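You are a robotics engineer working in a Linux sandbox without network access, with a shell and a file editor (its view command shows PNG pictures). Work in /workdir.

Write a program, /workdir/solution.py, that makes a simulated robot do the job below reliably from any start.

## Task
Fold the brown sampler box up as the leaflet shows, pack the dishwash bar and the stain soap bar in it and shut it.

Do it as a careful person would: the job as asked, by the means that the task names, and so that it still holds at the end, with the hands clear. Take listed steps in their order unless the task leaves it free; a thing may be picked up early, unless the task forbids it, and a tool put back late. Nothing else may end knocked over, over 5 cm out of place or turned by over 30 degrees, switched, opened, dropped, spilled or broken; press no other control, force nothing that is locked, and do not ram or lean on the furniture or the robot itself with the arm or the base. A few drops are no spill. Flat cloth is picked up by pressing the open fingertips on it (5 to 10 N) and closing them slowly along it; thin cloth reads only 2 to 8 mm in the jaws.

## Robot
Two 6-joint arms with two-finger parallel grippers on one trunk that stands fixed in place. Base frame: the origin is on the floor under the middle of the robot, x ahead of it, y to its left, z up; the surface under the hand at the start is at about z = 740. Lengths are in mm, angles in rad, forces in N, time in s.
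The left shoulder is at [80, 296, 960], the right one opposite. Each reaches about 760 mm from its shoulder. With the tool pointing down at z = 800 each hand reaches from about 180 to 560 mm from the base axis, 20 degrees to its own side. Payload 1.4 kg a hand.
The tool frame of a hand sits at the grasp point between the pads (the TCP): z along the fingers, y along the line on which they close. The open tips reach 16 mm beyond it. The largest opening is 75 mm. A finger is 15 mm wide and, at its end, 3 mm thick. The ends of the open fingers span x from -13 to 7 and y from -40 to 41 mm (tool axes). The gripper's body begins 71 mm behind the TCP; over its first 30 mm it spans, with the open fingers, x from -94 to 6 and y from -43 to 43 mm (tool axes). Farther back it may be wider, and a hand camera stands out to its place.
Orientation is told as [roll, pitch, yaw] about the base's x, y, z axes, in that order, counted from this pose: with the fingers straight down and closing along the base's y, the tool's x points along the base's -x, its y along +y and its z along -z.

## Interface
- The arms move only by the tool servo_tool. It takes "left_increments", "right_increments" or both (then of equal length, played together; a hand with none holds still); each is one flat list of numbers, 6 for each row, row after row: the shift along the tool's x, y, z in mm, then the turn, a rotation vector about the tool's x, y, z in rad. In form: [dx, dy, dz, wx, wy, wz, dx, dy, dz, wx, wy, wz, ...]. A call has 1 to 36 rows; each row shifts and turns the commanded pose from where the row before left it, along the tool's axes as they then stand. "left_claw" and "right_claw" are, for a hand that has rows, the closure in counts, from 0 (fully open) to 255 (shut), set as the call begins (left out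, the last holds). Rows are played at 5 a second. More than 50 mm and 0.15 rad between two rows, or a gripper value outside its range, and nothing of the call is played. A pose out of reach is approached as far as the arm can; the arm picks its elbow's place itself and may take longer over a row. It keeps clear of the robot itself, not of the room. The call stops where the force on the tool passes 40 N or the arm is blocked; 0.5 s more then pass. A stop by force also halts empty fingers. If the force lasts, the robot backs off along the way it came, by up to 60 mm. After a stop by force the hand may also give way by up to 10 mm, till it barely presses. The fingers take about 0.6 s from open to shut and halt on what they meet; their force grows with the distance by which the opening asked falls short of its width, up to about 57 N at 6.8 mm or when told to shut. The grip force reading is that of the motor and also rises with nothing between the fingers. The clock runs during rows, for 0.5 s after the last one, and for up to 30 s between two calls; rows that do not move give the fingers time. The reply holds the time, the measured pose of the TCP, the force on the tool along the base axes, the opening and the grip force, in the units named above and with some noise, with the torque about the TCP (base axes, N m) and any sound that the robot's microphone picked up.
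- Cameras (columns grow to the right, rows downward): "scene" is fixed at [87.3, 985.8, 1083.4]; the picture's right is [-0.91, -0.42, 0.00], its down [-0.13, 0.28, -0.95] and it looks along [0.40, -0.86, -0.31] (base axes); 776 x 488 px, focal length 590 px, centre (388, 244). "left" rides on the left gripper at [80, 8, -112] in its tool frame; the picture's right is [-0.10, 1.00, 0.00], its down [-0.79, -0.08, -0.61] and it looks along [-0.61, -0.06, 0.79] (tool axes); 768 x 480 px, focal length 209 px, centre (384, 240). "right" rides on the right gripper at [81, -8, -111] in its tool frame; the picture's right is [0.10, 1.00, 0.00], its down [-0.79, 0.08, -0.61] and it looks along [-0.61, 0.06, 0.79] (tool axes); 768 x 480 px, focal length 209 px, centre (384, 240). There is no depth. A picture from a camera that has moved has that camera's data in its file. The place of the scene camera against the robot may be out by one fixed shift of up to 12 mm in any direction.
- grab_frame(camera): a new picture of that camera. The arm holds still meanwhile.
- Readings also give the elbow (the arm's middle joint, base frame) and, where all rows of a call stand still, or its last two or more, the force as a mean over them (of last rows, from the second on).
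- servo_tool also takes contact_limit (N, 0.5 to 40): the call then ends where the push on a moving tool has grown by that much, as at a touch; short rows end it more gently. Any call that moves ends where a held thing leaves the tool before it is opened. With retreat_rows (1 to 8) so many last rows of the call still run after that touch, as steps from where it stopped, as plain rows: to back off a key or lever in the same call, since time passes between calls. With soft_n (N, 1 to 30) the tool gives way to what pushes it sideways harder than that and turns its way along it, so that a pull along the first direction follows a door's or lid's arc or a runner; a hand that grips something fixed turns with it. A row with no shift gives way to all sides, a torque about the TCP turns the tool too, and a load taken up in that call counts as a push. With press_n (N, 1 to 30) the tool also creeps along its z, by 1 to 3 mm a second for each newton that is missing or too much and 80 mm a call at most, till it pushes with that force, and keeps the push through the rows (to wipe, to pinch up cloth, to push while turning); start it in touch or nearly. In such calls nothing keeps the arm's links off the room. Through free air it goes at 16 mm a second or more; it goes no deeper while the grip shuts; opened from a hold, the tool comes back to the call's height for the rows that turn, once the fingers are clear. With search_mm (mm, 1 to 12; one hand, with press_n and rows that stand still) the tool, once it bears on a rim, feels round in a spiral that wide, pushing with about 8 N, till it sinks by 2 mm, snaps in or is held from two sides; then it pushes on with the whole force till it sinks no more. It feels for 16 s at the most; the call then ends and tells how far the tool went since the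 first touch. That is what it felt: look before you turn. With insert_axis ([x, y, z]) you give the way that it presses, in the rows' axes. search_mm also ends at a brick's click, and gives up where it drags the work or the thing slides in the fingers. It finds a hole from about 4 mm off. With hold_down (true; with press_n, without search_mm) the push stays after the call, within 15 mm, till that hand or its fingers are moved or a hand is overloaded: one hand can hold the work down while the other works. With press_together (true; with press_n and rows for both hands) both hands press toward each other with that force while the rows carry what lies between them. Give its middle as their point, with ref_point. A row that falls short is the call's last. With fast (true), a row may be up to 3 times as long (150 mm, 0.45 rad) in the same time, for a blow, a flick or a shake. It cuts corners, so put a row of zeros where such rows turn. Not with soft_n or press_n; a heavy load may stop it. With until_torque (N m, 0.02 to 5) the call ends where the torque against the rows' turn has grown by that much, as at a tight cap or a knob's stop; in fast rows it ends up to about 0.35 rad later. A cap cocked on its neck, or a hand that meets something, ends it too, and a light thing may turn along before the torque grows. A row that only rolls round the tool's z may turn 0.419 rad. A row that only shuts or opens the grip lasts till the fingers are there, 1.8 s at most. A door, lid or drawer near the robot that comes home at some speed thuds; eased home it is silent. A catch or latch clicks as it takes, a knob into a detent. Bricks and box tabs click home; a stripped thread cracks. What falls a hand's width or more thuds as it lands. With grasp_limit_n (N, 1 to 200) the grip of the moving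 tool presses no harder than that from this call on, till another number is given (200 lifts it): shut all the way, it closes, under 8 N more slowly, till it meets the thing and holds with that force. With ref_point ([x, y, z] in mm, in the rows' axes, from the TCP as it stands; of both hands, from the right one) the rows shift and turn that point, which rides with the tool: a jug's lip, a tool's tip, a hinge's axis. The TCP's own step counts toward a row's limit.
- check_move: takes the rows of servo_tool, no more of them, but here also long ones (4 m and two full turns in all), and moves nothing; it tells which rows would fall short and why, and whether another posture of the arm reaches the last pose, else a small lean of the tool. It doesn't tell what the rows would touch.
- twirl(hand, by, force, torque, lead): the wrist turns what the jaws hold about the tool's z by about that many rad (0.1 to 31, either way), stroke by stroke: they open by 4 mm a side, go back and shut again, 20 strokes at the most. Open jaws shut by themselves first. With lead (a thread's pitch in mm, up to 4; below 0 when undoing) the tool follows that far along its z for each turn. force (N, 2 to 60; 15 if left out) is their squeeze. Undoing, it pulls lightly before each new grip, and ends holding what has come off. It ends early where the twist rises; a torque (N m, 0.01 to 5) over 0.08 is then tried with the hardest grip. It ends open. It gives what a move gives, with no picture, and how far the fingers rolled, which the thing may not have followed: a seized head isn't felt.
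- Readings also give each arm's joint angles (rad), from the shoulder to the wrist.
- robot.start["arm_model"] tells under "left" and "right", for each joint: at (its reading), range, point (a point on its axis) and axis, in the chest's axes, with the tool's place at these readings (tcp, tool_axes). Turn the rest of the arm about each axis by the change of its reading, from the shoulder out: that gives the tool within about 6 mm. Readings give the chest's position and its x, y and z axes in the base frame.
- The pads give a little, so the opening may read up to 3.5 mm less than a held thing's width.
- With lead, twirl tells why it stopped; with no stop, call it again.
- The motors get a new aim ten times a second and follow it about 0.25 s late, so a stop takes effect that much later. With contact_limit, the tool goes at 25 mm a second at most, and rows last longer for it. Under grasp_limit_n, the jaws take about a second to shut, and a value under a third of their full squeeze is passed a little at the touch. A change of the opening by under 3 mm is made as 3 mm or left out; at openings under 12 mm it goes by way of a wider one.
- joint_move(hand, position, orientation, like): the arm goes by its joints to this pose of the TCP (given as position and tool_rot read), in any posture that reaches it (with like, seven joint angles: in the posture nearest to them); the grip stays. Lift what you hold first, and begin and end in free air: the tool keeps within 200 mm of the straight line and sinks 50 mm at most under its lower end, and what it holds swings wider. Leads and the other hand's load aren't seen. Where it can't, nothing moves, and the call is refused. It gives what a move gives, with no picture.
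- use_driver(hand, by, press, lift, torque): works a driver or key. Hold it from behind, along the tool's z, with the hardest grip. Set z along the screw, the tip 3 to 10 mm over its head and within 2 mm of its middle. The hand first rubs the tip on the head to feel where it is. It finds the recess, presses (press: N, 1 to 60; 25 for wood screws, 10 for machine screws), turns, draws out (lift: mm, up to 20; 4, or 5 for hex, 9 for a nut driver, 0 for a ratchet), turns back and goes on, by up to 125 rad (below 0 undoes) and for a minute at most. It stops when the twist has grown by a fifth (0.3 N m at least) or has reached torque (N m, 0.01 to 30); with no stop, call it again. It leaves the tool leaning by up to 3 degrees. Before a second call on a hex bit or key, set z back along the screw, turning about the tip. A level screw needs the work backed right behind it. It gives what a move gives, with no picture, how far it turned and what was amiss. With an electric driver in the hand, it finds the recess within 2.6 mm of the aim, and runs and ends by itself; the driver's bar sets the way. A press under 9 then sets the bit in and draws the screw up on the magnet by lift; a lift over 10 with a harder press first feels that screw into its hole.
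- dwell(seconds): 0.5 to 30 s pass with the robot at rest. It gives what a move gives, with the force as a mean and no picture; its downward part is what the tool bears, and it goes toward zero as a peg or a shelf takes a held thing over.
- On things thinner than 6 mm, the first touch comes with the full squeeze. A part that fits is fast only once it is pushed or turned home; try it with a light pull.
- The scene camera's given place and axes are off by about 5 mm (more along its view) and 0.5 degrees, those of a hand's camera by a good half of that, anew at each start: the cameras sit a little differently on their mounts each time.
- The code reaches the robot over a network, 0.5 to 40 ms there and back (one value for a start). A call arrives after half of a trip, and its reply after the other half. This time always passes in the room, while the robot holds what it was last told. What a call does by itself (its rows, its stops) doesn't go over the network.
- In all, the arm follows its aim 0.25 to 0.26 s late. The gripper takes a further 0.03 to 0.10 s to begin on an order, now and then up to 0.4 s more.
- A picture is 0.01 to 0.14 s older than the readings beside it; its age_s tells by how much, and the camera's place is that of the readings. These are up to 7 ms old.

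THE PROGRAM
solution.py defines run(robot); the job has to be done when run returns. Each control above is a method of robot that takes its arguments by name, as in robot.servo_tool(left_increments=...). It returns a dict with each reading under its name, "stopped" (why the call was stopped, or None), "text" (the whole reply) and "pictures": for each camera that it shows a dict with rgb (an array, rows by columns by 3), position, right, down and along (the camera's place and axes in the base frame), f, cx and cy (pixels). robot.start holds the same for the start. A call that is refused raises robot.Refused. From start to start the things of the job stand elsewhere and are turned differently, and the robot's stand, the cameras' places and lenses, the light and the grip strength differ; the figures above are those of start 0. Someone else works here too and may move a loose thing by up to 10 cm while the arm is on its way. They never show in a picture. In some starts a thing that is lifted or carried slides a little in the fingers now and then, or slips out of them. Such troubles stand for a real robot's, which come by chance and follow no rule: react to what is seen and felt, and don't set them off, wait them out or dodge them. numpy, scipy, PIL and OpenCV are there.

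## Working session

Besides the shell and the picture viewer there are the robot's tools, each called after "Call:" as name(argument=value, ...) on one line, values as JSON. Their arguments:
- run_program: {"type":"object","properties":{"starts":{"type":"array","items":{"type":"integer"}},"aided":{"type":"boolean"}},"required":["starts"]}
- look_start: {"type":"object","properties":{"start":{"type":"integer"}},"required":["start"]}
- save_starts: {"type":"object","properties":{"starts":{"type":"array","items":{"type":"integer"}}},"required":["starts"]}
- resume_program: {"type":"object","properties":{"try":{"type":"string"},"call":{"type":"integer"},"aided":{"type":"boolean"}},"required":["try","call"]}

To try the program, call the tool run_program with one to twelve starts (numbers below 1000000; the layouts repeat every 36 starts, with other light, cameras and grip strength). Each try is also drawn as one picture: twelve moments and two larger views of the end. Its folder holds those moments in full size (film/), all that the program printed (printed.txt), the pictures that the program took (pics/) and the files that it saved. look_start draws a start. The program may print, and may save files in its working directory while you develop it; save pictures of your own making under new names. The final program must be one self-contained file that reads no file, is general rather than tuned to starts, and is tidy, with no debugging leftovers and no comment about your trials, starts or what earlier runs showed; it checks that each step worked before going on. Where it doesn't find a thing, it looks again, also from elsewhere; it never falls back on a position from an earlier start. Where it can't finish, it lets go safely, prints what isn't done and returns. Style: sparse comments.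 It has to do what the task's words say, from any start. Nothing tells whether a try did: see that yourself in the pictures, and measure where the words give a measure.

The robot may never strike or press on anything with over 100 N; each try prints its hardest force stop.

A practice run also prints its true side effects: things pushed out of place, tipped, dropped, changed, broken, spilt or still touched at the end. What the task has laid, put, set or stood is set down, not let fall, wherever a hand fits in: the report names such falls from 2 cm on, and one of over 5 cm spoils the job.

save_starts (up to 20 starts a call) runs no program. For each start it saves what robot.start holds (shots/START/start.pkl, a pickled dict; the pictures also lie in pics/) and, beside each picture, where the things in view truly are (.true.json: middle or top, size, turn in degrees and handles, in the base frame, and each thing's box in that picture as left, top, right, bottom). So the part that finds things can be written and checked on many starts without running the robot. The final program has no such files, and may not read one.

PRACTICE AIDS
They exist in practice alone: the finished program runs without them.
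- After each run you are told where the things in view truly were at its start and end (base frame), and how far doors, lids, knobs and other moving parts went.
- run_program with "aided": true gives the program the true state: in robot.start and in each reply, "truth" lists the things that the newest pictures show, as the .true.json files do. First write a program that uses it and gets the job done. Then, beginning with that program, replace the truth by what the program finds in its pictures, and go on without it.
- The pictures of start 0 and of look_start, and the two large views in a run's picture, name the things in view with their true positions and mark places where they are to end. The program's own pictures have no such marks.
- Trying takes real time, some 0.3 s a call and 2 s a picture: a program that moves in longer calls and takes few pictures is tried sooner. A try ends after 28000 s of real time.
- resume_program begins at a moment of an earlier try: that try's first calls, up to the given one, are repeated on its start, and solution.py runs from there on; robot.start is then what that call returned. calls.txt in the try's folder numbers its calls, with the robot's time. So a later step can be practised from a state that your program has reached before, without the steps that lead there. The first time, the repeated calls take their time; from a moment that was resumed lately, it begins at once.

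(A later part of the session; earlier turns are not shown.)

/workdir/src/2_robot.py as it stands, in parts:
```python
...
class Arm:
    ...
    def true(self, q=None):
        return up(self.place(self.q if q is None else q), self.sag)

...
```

```bash
cd /workdir; for d in runs/042_*; do echo $d; cut -c1-200 $d/out.txt; done; cat dev/ops5.py
```

```text
runs/042_start12
study l t11 [61, 172, 183, 116] rms [0.4 0.8 0.6 0.2 0.2 0.2] [471.5 407.8 -11.8] [475. 403. -12.]
edge 260.0
L1 c21 t29 look_over>_ q0.99 [427 176  -4] e[-0.2  0.3 -0.1] 
study l t57 [44, 127, 133, 145, 158, 206, 125] rms [0.7 1.  0.9 0.2 0.3 0.2] [424.8 175.5  -4. ] [430. 171.  -4.]
sag l 1.9
study r t91 [205, 222, 122, 165, 154, 138] rms [0.6 0.9 1.7 0.2 0.4 0.2] [425.2 173.8  -3.9] [430. 171.  -4.]
sag r 2.5
MARK prepared c60 t100 pics20 real58 cpu5
Traceback (most recent call last):
  File "solution.py", line 1104, in dev_run
    main(job)
    ~~~~^^^^^
  File "solution.py", line 1113, in main
    job.prepare(); mark(job, 'prepared'); job.tidy_bars()
                   ~~~~^^^^^^^^^^^^^^^^^
  File "solution.py", line 1093, in mark
    pickle.dump((p.calls, p.t, p.truth, job), open(f'mark_{tag}.pkl', 'wb'))
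    ~~~~~~~~~~~^^^^^^^^^^^^^^^^^^^^^^^^^^^^^^^^^^^^^^^^^^^^^^^^^^^^^^^^^^^^^
_pickle.PicklingError: Can't pickle <class '<run_path>.Bench'>: import of module '<run_path>' failed

MARK end c60 t100 pics20 real58 cpu5
runs/042_start2
study l t12 [56, 159, 177, 186] rms [0.1 0.8 0.4 0.1 0.1 0.1] [507.  196.4 -23.7] [500. 200. -23.]
edge 316.0
L1 c21 t27 look_over>_ q0.97 [476 124 -17] e[-0.4 -0.2  0.3] 
L2 c33 t40 look_over>_ q0.97 [470 127 -17] e[-0.8 -0.7 -0.1] 
L3 c45 t52 look_over>_ q0.97 [470 128 -16] e[-1.1 -0.3  0.3] 
L4 c57 t65 look_over>_ q0.97 [470 128 -16] e[-1.  -1.2  0.6] 
L5 c69 t78 look_over>_ q0.97 [471 129 -16] e[-0.6 -0.3 -0. ] 
L6 c81 t91 look_over>_ q0.97 [470 129 -16] e[-0.8 -0.3  0. ] 
Traceback (most recent call last):
  File "solution.py", line 1104, in dev_run
    main(job)
    ~~~~^^^^^
  File "solution.py", line 1113, in main
    job.prepare(); mark(job, 'prepared'); job.tidy_bars()
    ~~~~~~~~~~~^^
  File "solution.py", line 922, in prepare
    self.bring((max(365, self.edge + 170), y, 0), 25)
    ~~~~~~~~~~^^^^^^^^^^^^^^^^^^^^^^^^^^^^^^^^^^^^^^^
  File "solution.py", line 909, in bring
    raise Failed('the box could not be brought within reach')
<run_path>.Failed: the box could not be brought within reach

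MARK end c81 t91 pics16 real58 cpu4
runs/042_start4
study l t11 [160, 144, 152, 180] rms [0.4 0.9 0.6 0.2 0.3 0.3] [497.6 217.6 138.6] [494. 226. 140.]
edge 264.0
L1 c22 t37 look_over>_ q0.71 [487 136 -18] e[ -49.5  -74.9 -153. ] 
L2 c26 t40 look_over>_ q0.90 [433 109 -43] e[-103.3 -101.4 -177.6] RF0(-6)
L3 c38 t54 look_over>_ q0.73 [422 170 -14] e[ -53.1  -79.7 -153.7] RF0(-6)
L4 c42 t57 look_over>_ q0.92 [369 140 -39] e[-106.1 -109.8 -178.6] LS0(+17) RB0(+7) RF0(-11) RW0(+6)
L5 c54 t71 look_over>_ q0.81 [430 113 -14] e[ -68.2 -143.5 -161.1] LS0(+19) RB0(+16) RF0(-13) FW0(-6) TOP-0(-5) BK-0(+6) RW0(+6)
L6 c58 t74 look_over>_ q0.92 [407 134 -31] e[ -91.2 -122.9 -178.1] LS0(+29) RB0(+10) LB0(-5) RF0(-12) RW0(+6)
L7 c70 t88 look_over>_ q0.81 [429 118 -15] e[ -70.1 -140.1 -162.9] LS0(+29) RB0(+18) LB0(-7) RF0(-16) FW0(-7) TOP-0(-6) BK0(+6) RW0(+7)
L8 c74 t91 look_over>_ q0.91 [408 137 -31] e[ -91.4 -121.7 -179. ] LS0(+32) RB0(+12) LB0(-9) RF0(-13) TOP-0(-5) RW0(+6)
L9 c86 t105 look_over>_ q0.81 [435 122 -14] e[ -64.3 -139.2 -163.4] LS0(+31) RB0(+19) LB0(-10) RF0(-18) TOP-0(-7) RW0(+5)
L10 c90 t108 look_over>_ q0.90 [413 137 -29] e[ -86.7 -124.1 -178.8] LS0(+31) RB0(+13) LB0(-14) RF0(-13) TOP-0(-6) BK-0(+6) RW0(+6)
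L11 c102 t123 look_over>_ q0.81 [443 129 -13] e[ -58.2 -133.2 -164.6] LS0(+33) RB0(+18) LB0(-11) RF0(-17) TOP-0(-8) IN-0(-5) BK-0(+5)
L12 c106 t126 look_over>_ q0.89 [420 137 -27] e[ -81.9 -125.7 -178.7] LS0(+32) RB0(+15) LB0(-18) RF0(-12) TOP-0(-6) BK-0(+6) RW0(+6)
Traceback (most recent call last):
  File "solution.py", line 1104, in dev_run
    main(job)
    ~~~~^^^^^
  File "solution.py", line 1113, in main
    job.prepare(); mark(job, 'prepared'); job.tidy_bars()
    ~~~~~~~~~~~^^
  File "solution.py", line 922, in prepare
    self.bring((max(365, self.edge + 170), y, 0), 25)
    ~~~~~~~~~~^^^^^^^^^^^^^^^^^^^^^^^^^^^^^^^^^^^^^^^
  File "solution.py", line 909, in bring
    raise Failed('the box could not be brought within reach')
<run_path>.Failed: the box could not be brought within reach

MARK end c106 t126 pics28 real80 cpu7
runs/042_start5
study l t11 [38, 189, 152, 132] rms [0.9 1.  0.8 0.1 0.2 0.2] [511.4 107.5  40.7] [489. 118.  41.]
edge 284.0
L1 c21 t26 look_over>_ q0.71 [490 108  15] e[-27.1 -27.4 -22.6] RS0(+6)
L2 c25 t29 look_over>_ q0.98 [517 136  37] e[-0.9  1.1 -0.4] 
L3 c37 t42 look_over>_ q0.72 [490 106  15] e[-25.3 -28.3 -21.2] RS0(+7)
L4 c41 t46 look_over>_ q0.98 [515 136  36] e[-0.6  1.5 -0.3] 
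L5 c53 t60 look_over>_ q0.72 [489 106  15] e[-26.2 -28.1 -20.8] RS0(+7)
L6 c57 t63 look_over>_ q0.98 [514 136  36] e[-1.2  1.4  0.2] 
L7 c69 t77 look_over>_ q0.72 [487 107  14] e[-26.1 -26.2 -21.6] 
L8 c73 t80 look_over>_ q0.98 [513 135  35] e[-0.1  1.9 -0.5] 
L9 c85 t94 look_over>_ q0.72 [484 113  13] e[-29.3 -20.8 -21.5] RF-0(+6)
L10 c89 t98 look_over>_ q0.99 [512 134  35] e[-1.1  1.   0.1] 
L11 c101 t112 look_over>_ q0.72 [489 106  15] e[-25.  -27.8 -20.1] RS0(+7)
L12 c105 t115 look_over>_ q0.98 [513 135  35] e[-0.7  1.8  0. ] 
Traceback (most recent call last):
  File "solution.py", line 1104, in dev_run
    main(job)
    ~~~~^^^^^
  File "solution.py", line 1113, in main
    job.prepare(); mark(job, 'prepared'); job.tidy_bars()
    ~~~~~~~~~~~^^
  File "solution.py", line 922, in prepare
    self.bring((max(365, self.edge + 170), y, 0), 25)
    ~~~~~~~~~~^^^^^^^^^^^^^^^^^^^^^^^^^^^^^^^^^^^^^^^
  File "solution.py", line 909, in bring
    raise Failed('the box could not be brought within reach')
<run_path>.Failed: the box could not be brought within reach

MARK end c105 t115 pics28 real75 cpu7
from ops4 import *
def backup(R,G,B,p=20,s=175):
    h='left'; P=lambda b,s=s:pusher(B,b,0,s,np.interp(b,[40,90],[42,32]))
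    R.mv(h,[B@at([0,330,130],aim(-Z,-U),tip()),P(5,222)],claw=255,grip=200); shot(R)
    R.mv('right',B@about([0,-83,-2],U,p)@G); R.rep('pitched','right'); shot(R)
    R.mv(h,[P(10),P(22)]); R.mv('right',B@G,F=[0,0,-5]); shot(R)
    R.mv(h,[P(b) for b in np.linspace(28,95,9)],hold=3); R.rep('back',h); shot(R)
    R.mv(h,[P(b) for b in np.linspace(85,15,7)]+[P(15,222),B@at([0,365,130],aim(-Z,-U),tip())]); R.rep('rest',h); shot(R)
def over(R,h,f,sg,B,bs,x=None):
    T=f.tool(B,sg,f.L-69 if x is None else x,12,0,75,False); q=app(np.linalg.inv(B)@T,tip()); c=np.array([0,81.5,1.5])
    R.mv(h,[pose(T[:3,3]+B[:3,:3]@(app(about(c,U,b),q)-q),T[:3,:3]) for b in bs],claw=0,grip=200)
def flatten(R,h,f,sg,B,xi=-62,N=8,dwell=5):
    def P(t,r,dz=0):
        dx=r*np.cos(rad(t))+1.5*np.sin(rad(t))-xi; z=r*np.sin(rad(t))-1.5*np.cos(rad(t))-1.5; w=np.hypot(dx,z)
        return f.tool(B,sg,xi,3+dz,np.degrees(np.arctan2(z,dx)),w,False),w
    T,w=P(85,32); s=-np.sign(T[:3,1]@B[:3,:3]@f.out)
    R.mv(h,P(85,32,8)[0],claw=counts(w),n=3); R.settle(h,1); R.mv(h,T,F=-Z*N,p=tip(s,w),n=2); R.rep('pinned',h); shot(R)
    for t,r in ((105,36),(125,38),(143,40),(160,42),(177,42)):
        T,w=P(t,r); R.mv(h,T,claw=counts(w),F=-Z*N,p=tip(s if t<170 else 0,w),n=2 if t<170 else 4); R.rep(f'f{t}',h)
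    shot(R); R.r=R.robot.dwell(seconds=dwell)
    for t,r in ((140,40),(100,36)):
        T,w=P(t,r); R.mv(h,T,claw=counts(w),F=-Z*3,p=tip(s,w),n=2)
    over(R,h,f,sg,B,(4,20,40),x=-55); R.rep('off',h); shot(R)
def wing(R,h,n,sg,k=8):
    f=FL[n]; over(R,h,f,sg,R.box(),(42,28,14))
    for i in range(4):
        if ang(R,n)>15: break
        pinch(R,h,f,sg)
    B,r=grab(R,h,f,sg,k=k); bend(R,h,f,sg,B,r,115); shot(R); flatten(R,h,f,sg,B)
def flap(R,h,a=135):
    f=FL['flap']; over(R,h,f,-1,R.box(),(40,28,14))
    for i in range(4):
        if ang(R,'flap')>15: break
        pinch(R,h,f,-1)
    B,r=grab(R,h,f,-1,k=15); bend(R,h,f,-1,B,r,a); R.robot.dwell(seconds=5); bend(R,h,f,-1,B,r,90); shot(R)
    P=lambda b,fl:B@at(lidpt(b,0,153.1)+r*np.array([0,np.cos(rad(b+fl)),np.sin(rad(b+fl))]),rot(U,b+fl-90)@aim(-Z,-U),tip())
    R.mv(h,[P(b,80-b/4) for b in np.linspace(5,30,4)]); release(R,h); R.rep('rest',h); shot(R)
def felt(R,h,f,B):
    """B shifted so that the hinge lies under the upright flap in the jaws"""
    T=np.linalg.inv(B)@R.true(h); p=app(T,tip()); p=p+T[:3,2]*(p[2]-1.5)/-T[2,2]
    return B@pose(f.out*((p-f.hinge)@f.out),np.eye(3))
def flatten(R,h,f,sg,B,xi=-63,N=8,dwell=6,r=38):
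    def P(t,dz=0):
        dx=r*np.cos(rad(t))+1.5*np.sin(rad(t))-xi; z=r*np.sin(rad(t))-1.5*np.cos(rad(t))-1.5; w=np.hypot(dx,z)
        return f.tool(B,sg,xi,3+dz,np.degrees(np.arctan2(z,dx)),w,False),w
    T,w=P(130,4); s=-np.sign(T[:3,1]@B[:3,:3]@f.out)
    R.mv(h,T,claw=counts(w),n=3); R.settle(h,1); R.rep('pinned',h); shot(R)
    for t in (145,161,178):
        T,w=P(t); R.mv(h,T,claw=counts(w),F=-Z*N-B[:3,:3]@f.out*3,p=tip(s if t<170 else -s,w),n=2 if t<170 else 4); R.rep(f'f{t}',h)
    shot(R); R.r=R.robot.dwell(seconds=dwell)
    for t in (145,110,80):
        T,w=P(t); R.mv(h,T,claw=counts(min(75,w)),F=-Z*3,p=tip(s,w),n=2)
    R.mv(h,up(T,50)); R.rep('off',h); shot(R)
def wing(R,h,n,sg,k=8,a=130):
    f=FL[n]
    for i in range(4):
        if ang(R,n)>15: break
        pinch(R,h,f,sg)
    B,r=grab(R,h,f,sg,k=k); bend(R,h,f,sg,B,r,90); R.settle(h,1); B=felt(R,h,f,B); print('felt',app(np.linalg.inv(R.box())@B,f.hinge)); R.here(h)
    bend(R,h,f,sg,B,r,a); shot(R); flatten(R,h,f,sg,B)
def flap(R,h,a=135,b1=60):
    f=FL['flap']
    for i in range(4):
        if ang(R,'flap')>15: break
        pinch(R,h,f,-1)
    B,r=grab(R,h,f,-1,k=15); bend(R,h,f,-1,B,r,a); R.robot.dwell(seconds=5); bend(R,h,f,-1,B,r,90); shot(R); release(R,h); R.rep('rest',h); shot(R)
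def shut(R,G,B,h='left',g='right',s=120,ug=-25,ul=30):
    P=lambda b,l,s,t:pusher(B,b,l,s,t,ul)
    R.mv(h,[B@at([ul,320,130],aim(-Z,-U),tip()),P(3,0,175,42)],claw=255,grip=200); shot(R)
    R.mv(g,B@about([0,-83,-2],U,14)@G); R.rep('pitched',g); shot(R)
    R.mv(h,[P(6,0,s+10,42),P(16,0,s+10,42)]); R.mv(g,B@G,F=[0,0,-5]); shot(R)
    R.mv(h,[P(b,0,s+5,np.interp(b,[40,90],[42,30])) for b in np.linspace(22,70,6)]); R.rep('b70',h); shot(R)
    letgo(R,g,d=40); R.mv(g,B@at([ug,-170,100],rot(U,35)@aim(-Z,-U),tip()))
    R.mv(h,[P(b,0,s+5,np.interp(b,[40,90],[42,30])) for b in (80,91)]); R.rep('back',h); shot(R)
    for ls in ((10,20,28),(36,44),(52,60)):
        R.mv(h,[P(91,l,np.interp(l,[0,60],[s+5,s-10]),np.interp(l,[0,60],[30,20])) for l in ls]); R.rep(f'lid{ls[-1]}',h); shot(R)
    B=R.box(); Q=lambda v,z:B@at([ug,v,z],rot(U,35)@aim(-Z,-U),tip()+[0,3*np.sign(aim(-Z,-U)[1,1]),0])
    R.mv(g,[Q(-125,70),Q(-100,68)],claw=255,grip=200); R.settle(g,1)
    R.mv(h,P(91,68,s-15,20)); R.settle(h,1); R.rep('lid68',h); shot(R)
    R.mv(g,Q(-69,72),step=8); R.rep('tuck',g); shot(R)
    R.mv(h,P(91,76,s-15,20),step=5); R.rep('lid76',h); shot(R)
    R.mv(g,[Q(-100,72),up(Q(-130,72),70)]); R.rep('away',g)
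    R.mv(h,[P(90,l,s-15,20) for l in (83,90)],F=[0,0,-8],hold=3); R.rep('shut',h); print(R.r['text'].split('heard')[1:]); shot(R)
    leave(R,h); R.r=R.robot.dwell(seconds=5); R.rep('end',h); print({n:round(ang(R,n)) for n in LONG}); shot(R)
def flap(R,h,a=135,b1=58):
    f=FL['flap']
    for i in range(4):
        if ang(R,'flap')>15: break
        pinch(R,h,f,-1)
    B,r=grab(R,h,f,-1,k=15); bend(R,h,f,-1,B,r,a); R.robot.dwell(seconds=8); bend(R,h,f,-1,B,r,90); shot(R); B=R.box(); r=app(np.linalg.inv(B)@R.true(h),tip())[2]-1.5
    P=lambda b,fl:B@at(lidpt(b,0,153.1)+r*np.array([0,np.cos(rad(b+fl)),np.sin(rad(b+fl))]),rot(U,b+fl-90)@aim(-Z,-U),tip())
    R.mv(h,[P(b,max(66,90-b/2)) for b in np.linspace(5,b1,6)],hold=5); R.rep('lifted',h); shot(R); R.mv(h,[P(b,85) for b in (40,28,18)]); release(R,h); R.rep('rest',h); shot(R)
def shut(R,h='left',g='right',s=120,ug=-25,ul=30):
    B=R.box(); P=lambda b,l,s,t:pusher(B,b,l,s,t,ul)
    R.mv(g,B@at([ug,-170,100],rot(U,35)@aim(-Z,-U),tip()),claw=255,grip=200)
    R.mv(h,[B@at([ul,350,130],aim(-Z,-U),tip()),P(4,0,200,45),P(5,0,s+20,45)],claw=255,grip=200); shot(R)
    R.mv(h,[P(b,0,s+5,np.interp(b,[40,90],[45,30])) for b in np.linspace(16,91,9)]); R.rep('back',h); shot(R)
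    for ls in ((10,20,28),(36,44),(52,60)):
        R.mv(h,[P(91,l,np.interp(l,[0,60],[s+5,s-10]),np.interp(l,[0,60],[30,20])) for l in ls]); R.rep(f'lid{ls[-1]}',h); shot(R)
    R.mark('60'); B=R.box(); Q=lambda v,z:B@at([ug,v,z],rot(U,35)@aim(-Z,-U),tip()+[0,3*np.sign(aim(-Z,-U)[1,1]),0])
    R.mv(g,[Q(-125,70),Q(-100,68)],claw=255,grip=200); R.settle(g,1)
    R.mv(h,P(91,68,s-15,20)); R.settle(h,1); R.rep('lid68',h); shot(R)
    R.mv(g,Q(-69,72),step=8); R.rep('tuck',g); shot(R)
    R.mv(h,P(91,76,s-15,20),step=5); R.rep('lid76',h); shot(R)
    R.mv(g,[Q(-100,72),up(Q(-130,72),70)]); R.rep('away',g)
    R.mv(h,[P(90,l,s-15,20) for l in (83,90)],F=[0,0,-8],hold=3); R.rep('shut',h); print(R.r['text'].split('heard')[1:]); shot(R)
    leave(R,h); R.r=R.robot.dwell(seconds=5); R.rep('end',h); print({n:round(ang(R,n)) for n in LONG}); shot(R)
FL['flap']=Flap('flap',(-38,292.6),V,50)
def flap(R,h,a=135,b1=60):
    f=FL['flap']
    for i in range(4):
        if ang(R,'flap')>15: break
        pinch(R,h,f,-1)
    B,r=grab(R,h,f,-1,k=15); bend(R,h,f,-1,B,r,90); R.settle(h,1); B=felt(R,h,f,B); R.here(h); r=app(np.linalg.inv(B)@R.true(h),tip())[2]-1.5
    bend(R,h,f,-1,B,r,a); R.robot.dwell(seconds=8); bend(R,h,f,-1,B,r,90); shot(R)
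    P=lambda b,fl:B@at(lidpt(b,0,153.1)+U*f.hinge[0]+r*np.array([0,np.cos(rad(b+fl)),np.sin(rad(b+fl))]),rot(U,b+fl-90)@aim(-Z,-U),tip())
    R.mv(h,[P(b,max(62,90-b/1.7)) for b in np.linspace(5,b1,6)],hold=15); R.rep('lifted',h); shot(R); R.mv(h,[P(b,85) for b in (40,28,18)]); release(R,h); R.rep('rest',h); shot(R)
def shut(R,h='left',g='right',s=125,ug=0,ul=0):
    B=R.box(); P=lambda b,l,s,t:pusher(B,b,l,s,t,ul)
    Q=lambda v,z:B@at([ug,v,z],rot(U,35)@aim(-Z,-U),tip()+[0,3*np.sign(aim(-Z,-U)[1,1]),0])
    R.mv(g,[Q(-125,100),Q(-95,40)],claw=255,grip=200); R.settle(g,1); R.mv(g,Q(-85,40),off=R.off[g]); R.rep('stop',g)
    R.mv(h,[B@at([ul,350,130],aim(-Z,-U),tip()),P(3,0,200,45),P(4,0,s+20,45)],claw=255,grip=200); shot(R)
    R.mv(h,[P(b,0,s+5,np.interp(b,[40,90],[45,30])) for b in np.linspace(16,91,9)]); R.rep('back',h); shot(R)
    for ls in ((10,20,28),(36,44),(52,60)):
        R.mv(h,[P(91,l,np.interp(l,[0,60],[s+5,s-10]),np.interp(l,[0,60],[30,20])) for l in ls]); R.rep(f'lid{ls[-1]}',h); shot(R)
    R.mark('60'); B=R.box()
    R.mv(g,[Q(-115,45),Q(-115,90),Q(-105,90)],claw=255,grip=200); R.settle(g,1)
    R.mv(h,P(91,67,s-15,20)); R.settle(h,1); R.rep('lid68',h); shot(R)
    R.mv(g,Q(-68,88),off=R.off[g],step=10); R.settle(g,1); R.rep('tuck',g); shot(R)
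    R.mv(h,P(91,76,s-15,20),step=5,off=R.off[h]); R.rep('lid76',h); shot(R)
    R.mv(g,[Q(-100,90),up(Q(-130,90),50)]); R.rep('away',g)
    R.mv(h,[P(90,l,s-15,20) for l in (83,90)],F=[0,0,-8],hold=3); R.rep('shut',h); print(R.r['text'].split('heard')[1:]); shot(R)
    leave(R,h); R.r=R.robot.dwell(seconds=5); R.rep('end',h); print({n:t['now'] for n,t in things(R.r).items() if 'now' in t}); shot(R)
def both(R,a,b,n=4):
    pa=R.plan(a[0],a[1],n=n,off=R.off[a[0]]); pb=R.plan(b[0],b[1],n=n,off=R.off[b[0]]); R.play({a[0]:pa,b[0]:pb})
def tuck(R,h='left',g='right',s=110,ug=0,ul=0):
    B=R.box(); P=lambda b,l,s,t:pusher(B,b,l,s,t,ul)
    Q=lambda v,z:B@at([ug,v,z],rot(U,35)@aim(-Z,-U),tip()+[0,3*np.sign(aim(-Z,-U)[1,1]),0])
    R.mv(g,[Q(-115,45),Q(-115,90),Q(-105,90)],claw=255,grip=200); R.settle(g,1)
    R.mv(h,P(91,66,s,20)); R.settle(h,1); R.rep('lid66',h); shot(R)
    R.mv(g,Q(-62,88),off=R.off[g],step=10); R.settle(g,1); R.rep('tuck',g); shot(R)
    both(R,(h,P(91,75,s,20)),(g,Q(-66,74))); R.rep('lid75',h); R.rep('lid75',g); shot(R)
    R.mv(g,[Q(-100,80),up(Q(-130,90),50)]); R.rep('away',g)
    for l in (82,86,90):
        R.mv(h,P(90,l,s,20),F=[0,0,-6],hold=1); R.rep('shut',h); print(R.r['text'].split('heard')[1:]); shot(R)
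    leave(R,h); R.r=R.robot.dwell(seconds=5); R.rep('end',h); print({n:t['now'] for n,t in things(R.r).items() if 'now' in t}); shot(R)
```

View /workdir/runs/042_start5/film.png

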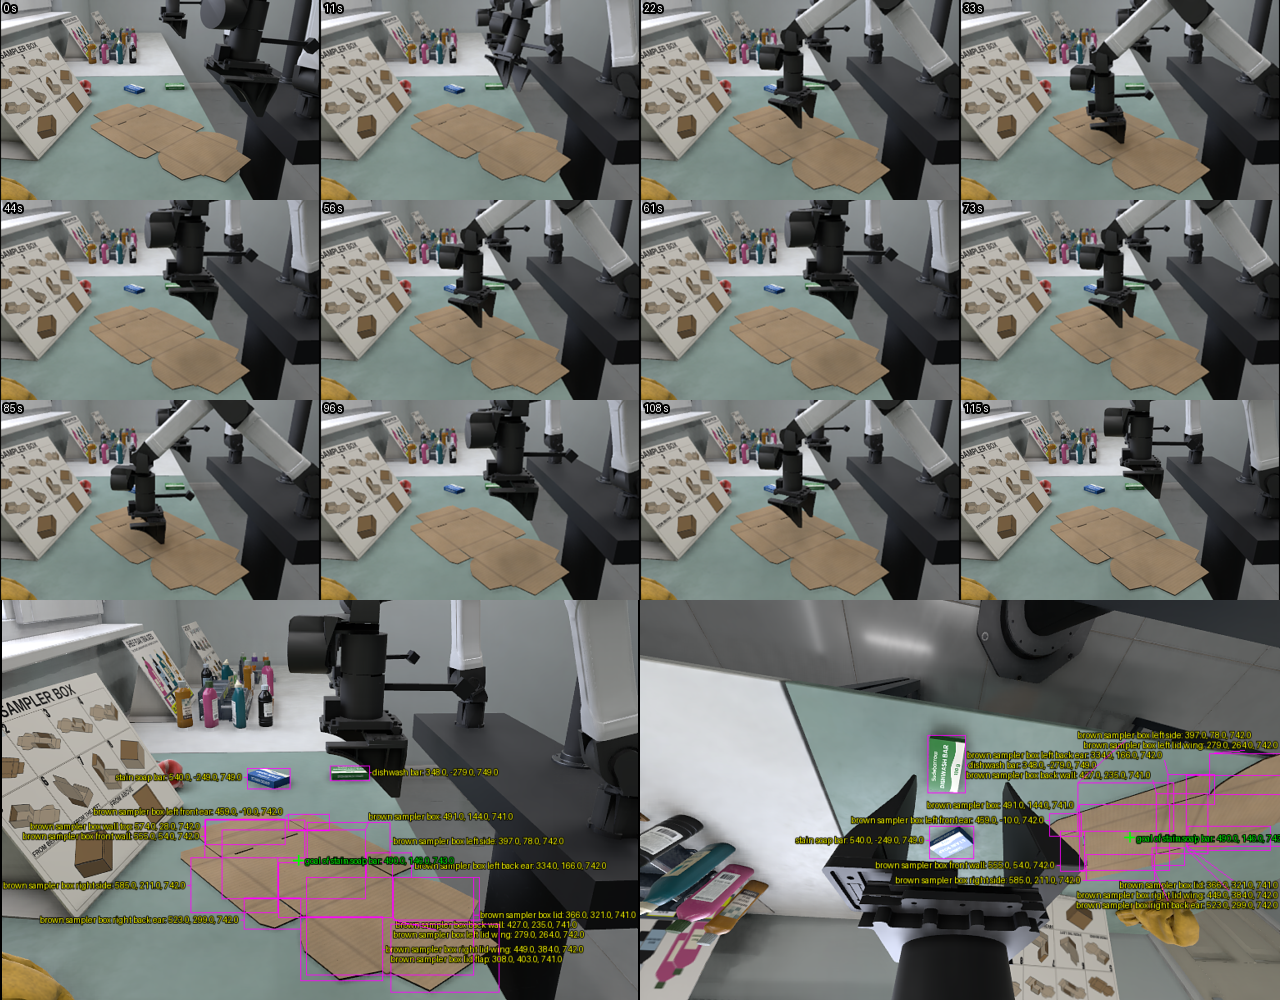

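```bash
cd /workdir && python3 - <<'E'
import json,glob,numpy as np
for s in range(36):
    T={}
    for f in glob.glob(f'shots/{s}/pics/*.true.json'):
        t=json.load(open(f)); t=t['things'] if isinstance(t,dict) else t
        T.update({k['name']:k for k in t})
    b=T['brown sampler box']
    o=[(n,k) for n,k in T.items() if 'sampler box' not in n]
    print(s,np.round(b['centre'][:2]),b['yaw'],[(n[:7],*[int(x) for x in k['centre'][:2]]) for n,k in o])
E
cat dev/ops.py | head -40
```

```text
0 [488. 236.] 18.0 [('dishwas', 364, -214), ('stain s', 553, -215)]
1 [378. 344.] 0.0 [('dishwas', 299, -233), ('stain s', 479, -234)]
2 [500. 200.] -23.0 [('dishwas', 493, -235), ('stain s', 634, -219)]
3 [387. 181.] 22.0 [('dishwas', 340, -275), ('stain s', 466, -262)]
4 [494. 226.] 140.0 [('dishwas', 358, -318), ('stain s', 499, -303)]
5 [489. 118.] 41.0 [('dishwas', 348, -279), ('stain s', 540, -249)]
6 [468. 211.] -5.0 [('dishwas', 466, -197), ('stain s', 594, -228)]
7 [450. 190.] 152.0 [('dishwas', 332, -189), ('stain s', 467, -188), ('trial d', 510, -755)]
8 [465. 196.] 10.0 [('dishwas', 355, -190), ('stain s', 505, -212)]
9 [438.  55.] 17.0 [('dishwas', 372, -289), ('stain s', 485, -244), ('yellow ', 748, 509)]
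10 [476. 279.] 160.0 [('dishwas', 471, -206), ('stain s', 620, -205)]
11 [380. 252.] -178.0 [('dishwas', 330, -207), ('stain s', 508, -198)]
12 [475. 403.] -12.0 [('dishwas', 358, -131), ('stain s', 535, -122)]
13 [452.  91.] 4.0 [('dishwas', 325, -253), ('stain s', 450, -267)]
14 [479. -24.] -20.0 [('dishwas', 386, -325), ('stain s', 534, -369)]
15 [358. 248.] -20.0 [('dishwas', 321, -289), ('stain s', 417, -263), ('box lea', 713, 158)]
16 [466.  60.] 34.0 [('dishwas', 423, -315), ('stain s', 607, -315)]
17 [405. -54.] 7.0 [('dishwas', 375, -379), ('stain s', 530, -364)]
18 [456. 145.] -9.0 [('dishwas', 365, -337), ('stain s', 510, -321), ('trial d', 560, -855)]
19 [527. 232.] -170.0 [('dishwas', 466, -248), ('stain s', 618, -279)]
20 [457. 128.] 41.0 [('dishwas', 356, -187), ('stain s', 497, -214)]
21 [416. 132.] 6.0 [('dishwas', 389, -262), ('stain s', 535, -272)]
22 [478. 284.] -171.0 [('dishwas', 455, -285), ('stain s', 597, -274)]
23 [390. 134.] -35.0 [('dishwas', 352, -268), ('stain s', 469, -246)]
24 [461. 190.] -173.0 [('dishwas', 347, -257), ('stain s', 503, -266)]
25 [410. 338.] -168.0 [('dishwas', 290, -161), ('stain s', 415, -163)]
26 [472. 278.] -28.0 [('dishwas', 397, -185), ('stain s', 546, -237), ('trial d', 560, -755)]
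27 [398. 155.] -14.0 [('dishwas', 328, -309), ('stain s', 515, -315)]
28 [392. 160.] -26.0 [('dishwas', 308, -327), ('stain s', 451, -291)]
29 [403. 181.] 10.0 [('dishwas', 337, -229), ('stain s', 487, -201), ('trial d', 510, -755)]
30 [446.  84.] 7.0 [('dishwas', 375, -151), ('stain s', 582, -185), ('trial d', 560, -705)]
31 [473. 203.] -162.0 [('dishwas', 459, -229), ('stain s', 578, -282)]
32 [496. 232.] 24.0 [('dishwas', 426, -181), ('stain s', 617, -221)]
33 [332. 156.] 180.0 [('dishwas', 245, -287), ('stain s', 465, -335)]
34 [373. 263.] -13.0 [('dishwas', 302, -188), ('stain s', 472, -210), ('trial d', 460, -755)]
35 [483. 277.] -151.0 [('dishwas', 362, -193), ('stain s', 608, -176)]
from ctl import *
def up(T,d): return pose(T[:3,3]+[0,0,d],T[:3,:3])
def press(R,h,T,N,claw=255):
    R.mv(h,[up(T,70),up(T,8)],claw=claw); R.settle(h,1); R.mv(h,up(T,-2),step=5); R.here(h); R.mv(h,R.goal[h],F=[0,0,-N],n=2)
def leave(R,h,d=90):
    R.here(h); R.mv(h,[R.goal[h],up(R.goal[h],d)])
def drag(R,h,p,d,turn=0):
    T=R.box()@at(p,rpy(0,0,-.3)); press(R,h,T,6)
    T=pose(T[:3,3]+d,rot(Z,turn)@T[:3,:3]); R.mv(h,T,F=[0,0,-6],step=12); R.mv(h,T,off=R.lag(h),n=2); leave(R,h)
def wrap(main,resume=None):
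    def run(robot):
        quiet()
        R=Ctl(robot,pickle.load(open('/workdir/dev/par13.pkl','rb')),pickle.load(open('/workdir/shots/13/start.pkl','rb')),resume)
        try: main(R)
        finally: R.save()
    return run
def counts(w): return int(round(255*(1-w/75)))
def pinch(R,h,name,hinge,out,x,L,deg=34,N=19,F=13,Hh=2,bias=30):
    B=R.box(); ax=np.cross(out,Z); M0=aim(-Z,x); s=-np.sign(M0[:,1]@out); t0=-2.3; O=B[:3,:3]@out
    an=lambda:things(R.r)[name]['now']
    u0=69-L*np.cos(np.radians(an()))
    P=lambda u,z,d,w:B@at(hinge-out*u+Z*z,rot(ax,d)@M0,tip(s,w))
    R.mv(h,[P(u0,55,t0,75),P(u0,11+L*np.sin(np.radians(an())),t0,75)],claw=0); R.settle(h)
    R.mv(h,P(u0,1,t0,75),step=6); R.here(h)
    R.mv(h,R.goal[h],F=-Z*N,p=tip(s,bias),n=2)
    R.mv(h,R.goal[h],off=R.off[h],hold=4,claw=255,grip=F)
    def rep():
        w=R.r[h+'_gripper_width']; L=np.linalg.inv(R.box())@R.true(h); a=app(L,tip(s,w))
        return f" | r{np.degrees(np.arcsin(L[:3,2]@out)):.0f} a{an():.0f} w{w:.0f} g{R.r[h+'_grip_force']:.0f} f{R.r[h+'_force'][2]:.0f},{R.r[h+'_force']@O:.0f} in{(a-hinge)@out:.0f}"
    txt=rep(); w=R.r[h+'_gripper_width']; G=R.true(h); c=app(G,tip(s,w+6)); A=B[:3,:3]@ax; R.here(h)
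    Q=lambda d:pose(c,np.eye(3))@pose([0,0,0],rot(A,d))@pose(-c,np.eye(3))@G
    R.mv(h,Q(8),F=-Z*N-O*Hh,p=tip(s,w),n=2)
    R.mv(h,[Q(d) for d in np.linspace(8,deg,5)[1:]],F=-Z*N-O*Hh*2,p=tip(s,w),turn=.14); txt+=rep()
    R.mv(h,up(Q(deg*.6),4),F=-Z*1); R.mv(h,up(Q(deg*.5),10),claw=0,n=2); R.mv(h,P(u0,60,0,75)); print(name,txt,f'set {an():.1f}',R.box()[:2,3]-B[:2,3])
    return an()
def push(R,h,hinge,out,M,name,L=58.5,last=146,under=10,N=13):
    B=R.box(); ax=np.cross(out,Z); s=np.sign(M[:,1]@out); a0=things(R.r)[name]['now']; O=B[:3,:3]@out; p0=tip(s,75)+[7,0,0]
    def P(d,dl=0,dz=0):
        t=np.radians(d); c=np.interp(d,[a0,60,90],[min(18,L*np.sin(np.radians(a0))-2),17,16]); k=np.interp(d,[60,100],[under,0])
        p=out*(L*np.cos(t)+1.5*np.sin(t)-c*np.tan(np.radians(k)))+Z*(L*np.sin(t)-c) if d<=90 else rot(ax,d)@(out*(L-16)-Z*1.5)
```

```bash
cd /workdir && cat dev/ctl.py | cut -c1-220; for d in $(ls -d runs/0[23]* runs/04[01]*| tail -19); do echo "== $d"; awk '/^def main/{p=1} p' $d/solution.py | cut -c1-260 | head -9; done
```

```text
from rob import *
KP=np.array([280,280,280,17,15,15.])
U,V,Z=np.eye(3)
def rot(ax,deg): return Rot.from_rotvec(np.radians(deg)*np.array(ax,float)).as_matrix()
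def tip(side=0,w=0): return np.array([0,side*w/2,16.])
class Ctl(Cal):
    def __init__(s,robot,par,st0=None,resume=None):
        super().__init__(robot,par,st0)
        if resume:
            for k,c,r in pickle.load(open(f'/workdir/runs/{resume}/log.pkl','rb')):
                if k=='move' and r['time_s']<=robot.start['time_s']+.01: s.cmd=dict(c)
        s.goal={h:s.true(h) for h in H}; s.off={h:np.zeros(6) for h in H}
    def ik(s,h,T,q):
        o=s.par[h][:6]*.03; q,e=s.ch[h].ik(np.linalg.inv(s.base(h))@T,q+o,n=60)
        if e>1 and s.r['time_s']!=getattr(s,'ut',0): print('unreachable',h,T[:3,3],round(e,1),q); s.ut=s.r['time_s']
        return q-o
    def qc(s,h): return s.ch[h].ik(s.cmd[h],s.q(h))[0]
    def lag(s,h): return s.qc(h)-s.q(h)
    def lean(s,h,q,F,p=TIP):
        T,J,_=s.ch[h].fk(q,True); F=np.array(F,float)
        return J.T@np.r_[F,np.cross(T[:3,:3]@p,F)]/1000/KP
    def force(s,h,p=TIP):
        T,J,_=s.ch[h].fk(s.q(h),True); w=np.linalg.solve(J.T,s.lag(h)*KP*1000)
        return np.r_[w[:3],(w[3:]-np.cross(T[:3,:3]@p,w[:3]))/1000]
    def plan(s,h,Ts,F=None,p=TIP,off=None,step=30,turn=.12,hold=0,n=0):
        if not isinstance(Ts,list): Ts=[Ts]
        path=[];A=s.goal[h]
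        for T in Ts: path+=interp(A,T,step,turn,n); A=T
        q=s.q(h); qs=[]
        for T in path: q=s.ik(h,T,q); qs.append(q)
        o1=(np.zeros(6) if off is None else off)+(0 if F is None else s.lean(h,q,F,p))
        o0=s.qc(h)-s.ik(h,s.goal[h],s.q(h)); ch=s.ch[h]; out=[]; C=s.cmd[h]
            T=ch.fk(np.clip(q+o0+(o1-o0)*(k+1)/len(qs),ch.rng[:,0]+.003,ch.rng[:,1]-.003)); out+=interp(C,T,45,.14); C=T
        s.goal[h]=A; s.off[h]=o1
        return out+[C]*hold
    def mv(s,h,Ts,claw=None,grip=None,**k):
        r=s.play({h:s.plan(h,Ts,**k)},{} if claw is None else {h:claw},**({} if grip is None else {'grasp_limit_n':grip}))
        if r['stopped']:
            for g in H: s.goal[g]=s.true(g)
        return r
    def err(s,h,p=TIP): return app(s.goal[h],p)-app(s.true(h),p)
    def settle(s,h,n=2,tol=.8):
        for _ in range(n):
            if np.linalg.norm(s.err(h))<tol and np.linalg.norm(diff(s.goal[h],s.true(h))[3:])<.008: break
            s.mv(h,s.goal[h],off=s.lag(h))
    def here(s,h): s.goal[h]=s.true(h)
    def box(s):
        th=things(s.r)['']; return se3(np.r_[th['centre'][:2],738,0,0,np.radians(th['yaw']+.2)])
    def rep(s,tag,h):
        B=s.box(); print(f"{tag:8s} {h[0]} t{s.r['time_s']:.0f} tip",app(np.linalg.inv(B)@s.true(h),TIP),np.round(s.r[h+'_force']).astype(int),f"w{s.r[h+'_gripper_width']} g{s.r[h+'_grip_force']:.0f}",angs(s.r),s.r.get('
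    def mark(s,tag): print('MARK',tag,s.r['time_s'])
== runs/023_start13
def main(R):
    things(R.r); park(R,'left'); crease(R,'right',FL['inner'],1,122,frame(350,20,0)); park(R,'right'); R.mark('inner')
    ears(R,1,frame(345,50,0)); R.mark('far'); ears(R,-1,frame(370,50,0)); R.mark('near')
    hold(R,'left',1,25,N=22); rollover(R,'right'); leave(R,'left'); R.rep('end','left'); R.mark('front')
run=wrap(main,'020_start13')
== runs/024_start13
def main(R):
    things(R.r); park(R,'left'); h='left'
    clamp(R,h,-1,1,v=40,tilt=0); T=R.goal[h]
    for d in (10,25,45,80,120):
        R.mv(h,up(T,d),hold=4,step=8); th=things(R.r); print(d,R.true(h)[2,3].round(1),th['']['centre'],th['']['tilt'],len(R.r['truth']),' '.join(f"{n}={ang(R,n):.1f}" for n in ('sideL','sideR','back','lid','flap','wingL','wingR','front','top','inner','bearL')
run=wrap(main,'020_start13')
== runs/025_start13
def main(R):
    things(R.r); park(R,'left'); h='left'
    for su,sg,a in ((-1,1,168),(1,-1,176)):
        f=FL['side'+'LR'[su>0]]; B=R.box(); R.mv(h,[f.tool(B,sg,20,85,0,40),f.tool(B,sg,20,40,0,40)],claw=counts(40)); R.settle(h,1)
        R.mv(h,f.tool(B,sg,1.5,40,0,3),claw=255,n=2,hold=2); B=carry(R,h,B,frame(365,90,0)); R.settle(h,1)
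        overbend(R,h,f,sg,B,38.5,a); nudge(R,h,f,sg,68); nudge(R,h,f,sg,112)
    R.mark('sides')
run=wrap(main,'020_start13')
== runs/026_start13
def main(R):
    things(R.r); park(R,'left'); h='left'
    for su,sg,a in ((-1,1,168),(1,-1,178)):
        f=Flap('side'+'LR'[su>0],(86.5*su,25),U*su,58.5); B=R.box(); R.mv(h,[f.tool(B,sg,20,85,0,40),f.tool(B,sg,20,40,0,40)],claw=counts(40)); R.settle(h,1)
        if su<0: R.mv(h,f.tool(B,sg,1.5,40,0,3),claw=255,n=2,hold=2); B=carry(R,h,B,frame(362,100,0)); R.settle(h,1); pin(R,'right',-165)
        overbend(R,h,f,sg,a); nudge(R,h,f,sg,68); nudge(R,h,f,sg,120)
    R.mark('sides')
run=wrap(main,'020_start13')
== runs/027_start13
def main(R):
    things(R.r); park(R,'left'); ears(R,1,frame(360,70,0)); ears(R,-1,frame(375,70,0)); park(R,'left'); R.mark('ears')
    front(R,B1=frame(365,30,0),a=118); R.mark('lifted'); rollover(R,'right'); leave(R,'left'); R.rep('end','left'); R.mark('front')
run=wrap(main,'020_start13')
== runs/028_start13
def main(R):
    things(R.r); front(R,B1=frame(370,40,0)); R.mark('lifted'); rollover(R,'right'); leave(R,'left'); R.rep('end','left'); R.mark('front')
run=wrap(main,'027_start13')
== runs/029_start13
def main(R):
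    things(R.r); h='right'; R.rep('start',h); T=R.goal[h]
    R.mv(h,T,claw=255,grip=16,n=2,off=R.lag(h)); R.rep('soft',h)
    for d in (3,6,9,12):
        R.mv(h,up(T,-d),F=[0,0,-10],n=2); R.rep(f'down{d}',h); print(R.r['text'][-200:] if 'click' in R.r['text'] else '',ang(R,'top'),ang(R,'inner'))
    R.here(h); R.mv(h,R.goal[h],claw=255,grip=200,n=3); R.rep('hard',h)
    R.here(h); R.mv(h,R.goal[h],claw=counts(36),n=2); R.mv(h,up(R.goal[h],70)); R.rep('off',h)
run=wrap(main,'028_start13')
== runs/030_start13
def main(R):
    things(R.r); h='right'; R.rep('start',h); B=R.box(); M=aim(-Z,-U); u=-15
    def rep(t): R.rep(t,h); print('   ',[ang(R,n) for n in ('front','top','inner')],[l for l in R.r['text'].split('\n') if 'click' in l or 'sound' in l])
    R.mv(h,R.goal[h],claw=counts(20),n=2); rep('open')
    R.mv(h,B@at([u,-75,9],rot(U,0)@M,tip()),n=3); R.settle(h,1); rep('deep')
    R.mv(h,B@at([u,-78.5,9],rot(U,-3)@M,tip()),claw=255,n=3,hold=2); rep('squeeze')
    R.mv(h,B@at([u,-80,9],rot(U,-7)@M,tip()),claw=255,n=3,hold=2); rep('tilt')
    R.mv(h,B@at([u,-80,4],rot(U,-7)@M,tip()),claw=255,n=3,hold=2); rep('down')
    R.here(h); R.mv(h,R.goal[h],claw=counts(30),n=2); R.mv(h,up(R.goal[h],70)); rep('off')
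== runs/031_start13
def main(R):
    things(R.r); h='right'; R.rep('start',h); B=R.box(); M=aim(-Z,-U); u=-15
    def rep(t): R.rep(t,h); print('   ',[ang(R,n) for n in ('front','top','inner')],[l for l in R.r['text'].split('\n') if 'click' in l or 'sound' in l])
    P=lambda v,z,t:B@at([u,v,z],rot(U,t)@M,tip())
    R.mv(h,R.goal[h],claw=counts(20),n=2); rep('open')
    R.mv(h,P(-75,14,-3),n=3); R.settle(h,1); rep('deep')
    R.mv(h,P(-78.5,14,-6),claw=255,n=3,hold=2); rep('squeeze')
    R.mv(h,P(-78.5,14,-6),F=[0,0,-12],n=2); rep('push')
    for g in (35,22,14):
== runs/032_start13
def main(R):
    things(R.r); h='right'; R.rep('start',h); B=R.box(); M=aim(-Z,-U); u=-15
    def rep(t): R.rep(t,h); print('   ',[ang(R,n) for n in ('front','top','inner')],[l for l in R.r['text'].split('\n') if 'click' in l or 'sound' in l])
    P=lambda v,z,t:B@at([u,v,z],rot(U,t)@M,tip())
    R.here('left'); T=R.goal['left']; R.mv('left',pose(T[:3,3]+[0,70,90],T[:3,:3])); B=R.box(); R.mv(h,R.goal[h],claw=counts(20),n=2); rep('open')
    R.mv(h,P(-75,14,-3),n=3); R.settle(h,1); rep('deep')
    R.mv(h,P(-78.5,14,-6),claw=255,n=3,hold=2); rep('squeeze')
    R.mv(h,P(-78.5,14,-6),F=[0,0,-12],n=2); rep('push')
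    for g in (35,22,14):
== runs/033_start13
def main(R):
    things(R.r); h='right'; leave(R,'left',100); park(R,'left'); R.rep('start',h); B=R.box(); M=aim(-Z,-U); u=-52
    def rep(t):
        R.rep(t,h); L=np.linalg.inv(R.box())@R.true(h); print('   ',[ang(R,n) for n in ('front','top','inner')],'corner',app(L,np.array([-94,0,-71.])),[l for l in R.r['text'].split('\n') if 'click' in l or 'sound' in l])
    P=lambda v,z,th,t=-2:B@at([u,v,z],rot(U,t)@rot(V,th)@M,np.array([-8,0,16.]))
    R.mv(h,R.goal[h],claw=counts(20),n=2); rep('open')
    R.mv(h,P(-75,14,10),n=4); R.settle(h,1); rep('deep')
    R.mv(h,P(-78.5,12,10),claw=255,n=3,hold=2); rep('squeeze')
    R.mv(h,P(-78.5,12,10),claw=255,grip=8,n=3); rep('ease')
== runs/034_start13
def main(R):
    things(R.r); h='right'; R.here('left'); T=R.goal['left']; R.mv('left',[pose(T[:3,3]+d,T[:3,:3]) for d in ([0,8,5],[0,42,72],[0,130,110])]); R.rep('start',h); B=R.box(); M=aim(-Z,-U); u=-52
    def rep(t):
        R.rep(t,h); L=np.linalg.inv(R.box())@R.true(h); print('   ',[ang(R,n) for n in ('front','top','inner')],'corner',app(L,np.array([-94,0,-71.])),[l for l in R.r['text'].split('\n') if 'click' in l or 'sound' in l])
    P=lambda v,z,th,t=-2:B@at([u,v,z],rot(U,t)@rot(V,th)@M,np.array([-8,0,16.]))
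    R.mv(h,R.goal[h],claw=counts(20),n=2); rep('open')
    R.mv(h,P(-75,14,10),n=4); R.settle(h,1); rep('deep')
    R.mv(h,P(-78.5,12,10),claw=255,n=3,hold=2); rep('squeeze')
    R.mv(h,P(-78.5,12,10),claw=255,grip=8,n=3); rep('ease')
== runs/035_start13
def main(R):
    things(R.r); h='right'; f=FL['inner']
    if not hasattr(R.robot,'snap'): r=np.linalg.norm(app(np.linalg.inv(R.box())@R.true(h),tip())[1:]-chain(0,ang(R,'top'),0,0)[1:]); print(r)
    else: B,r=grab(R,h,f,1,k=15); carry(R,h,B,frame(370,50,0))
    R.settle(h,1); hold(R,'left'); lift(R,h,r); rollover(R,h); unhold(R,'left'); R.rep('end','left')
run=wrap(main,'028_start13')
== runs/036_start13
def main(R):
    things(R.r); h='right'; f=FL['inner']
    if sys.modules['ops2'].REAL: r=np.linalg.norm(app(np.linalg.inv(R.box())@R.true(h),tip())[1:]-chain(0,ang(R,'top'),0,0)[1:]); print(r)
    else: B,r=grab(R,h,f,1,k=15); carry(R,h,B,frame(370,50,0))
    R.settle(h,1); hold(R,'left'); lift(R,h,r); rollover(R,h); unhold(R,'left'); R.rep('end','left')
run=wrap(main,'028_start13')
== runs/037_start13
def main(R):
    things(R.r); h='left'
    G=wall(R); B=frame(360,35,0); R.mv('right',up(B@G,2)); backup(R,G,B); R.mark('back')
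    for n,sg,B in (('wingR',-1,frame(345,40,4)),('wingL',1,frame(400,35,-4))):
        R.mv('right',up(B@G,2)); R.mv('right',B@G,F=[0,0,-5]); R.rep('moved','right'); wing(R,h,n,sg)
    R.mark('wings'); B=frame(365,35,0); R.mv('right',up(B@G,2)); R.mv('right',B@G,F=[0,0,-5]); flap(R,h)
    letgo(R,'right'); R.mark('flap')
    bar(R,'dishwash bar',35); bar(R,'stain soap bar',-34); R.rep('packed','right'); R.mark('packed'); R.mv('right',at([340,-200,880],aim(-Z,-U)))
run=wrap(main,'036_start13')
== runs/038_start13
def main(R):
    things(R.r); h='left'
    G=at([0,-78.2,35],aim(-Z,-U),tip())
    if not ops2.REAL: G=wall(R)
    for n,sg,B in (('wingR',-1,frame(345,40,4)),('wingL',1,frame(380,35,-4))):
        R.mv('right',up(B@G,2)); R.mv('right',B@G,F=[0,0,-5]); R.rep('moved','right'); wing(R,h,n,sg)
    R.mark('wings'); B=frame(365,35,0); R.mv('right',up(B@G,2)); R.mv('right',B@G,F=[0,0,-5]); flap(R,h)
    letgo(R,'right'); R.mark('flap')
    bar(R,'dishwash bar',35); bar(R,'stain soap bar',-34); R.rep('packed','right'); R.mark('packed'); shut(R)
== runs/039_start13
def main(R):
    things(R.r); h='left'
    G=at([0,-78.2,35],aim(-Z,-U),tip())
    if not ops2.REAL: G=wall(R)
    B=frame(375,35,0); R.mv('right',up(B@G,2)); R.mv('right',B@G,F=[0,0,-5]); flap(R,h)
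    letgo(R,'right'); R.mark('flap')
    bar(R,'dishwash bar',35); bar(R,'stain soap bar',-34); R.rep('packed','right'); R.mark('packed'); shut(R)
import ops2
run=wrap(main,'038_start13')
== runs/040_start13
def main(R):
    things(R.r); tuck(R)
import ops2
run=wrap(main,'039_start13')
== runs/041_start13
def main(R):
    things(R.r); R.mv('right',at([330,-220,900],aim(-Z,-U)))
    B=R.box()
    for p,t in (([340,120,880],0),([330,100,900],-20)):
        R.mv('left',at(p,rot(V,t)@aim(-Z,-U)),claw=0); R.pic('left')
    R.mv('left',at([300,330,900],aim(-Z,-U)))
    for p,t in (([360,-30,880],-20),):
        R.mv('right',at(p,rot(V,t)@aim(-Z,-U)),claw=0); R.pic('right')
run=wrap(main,'039_start13')
```

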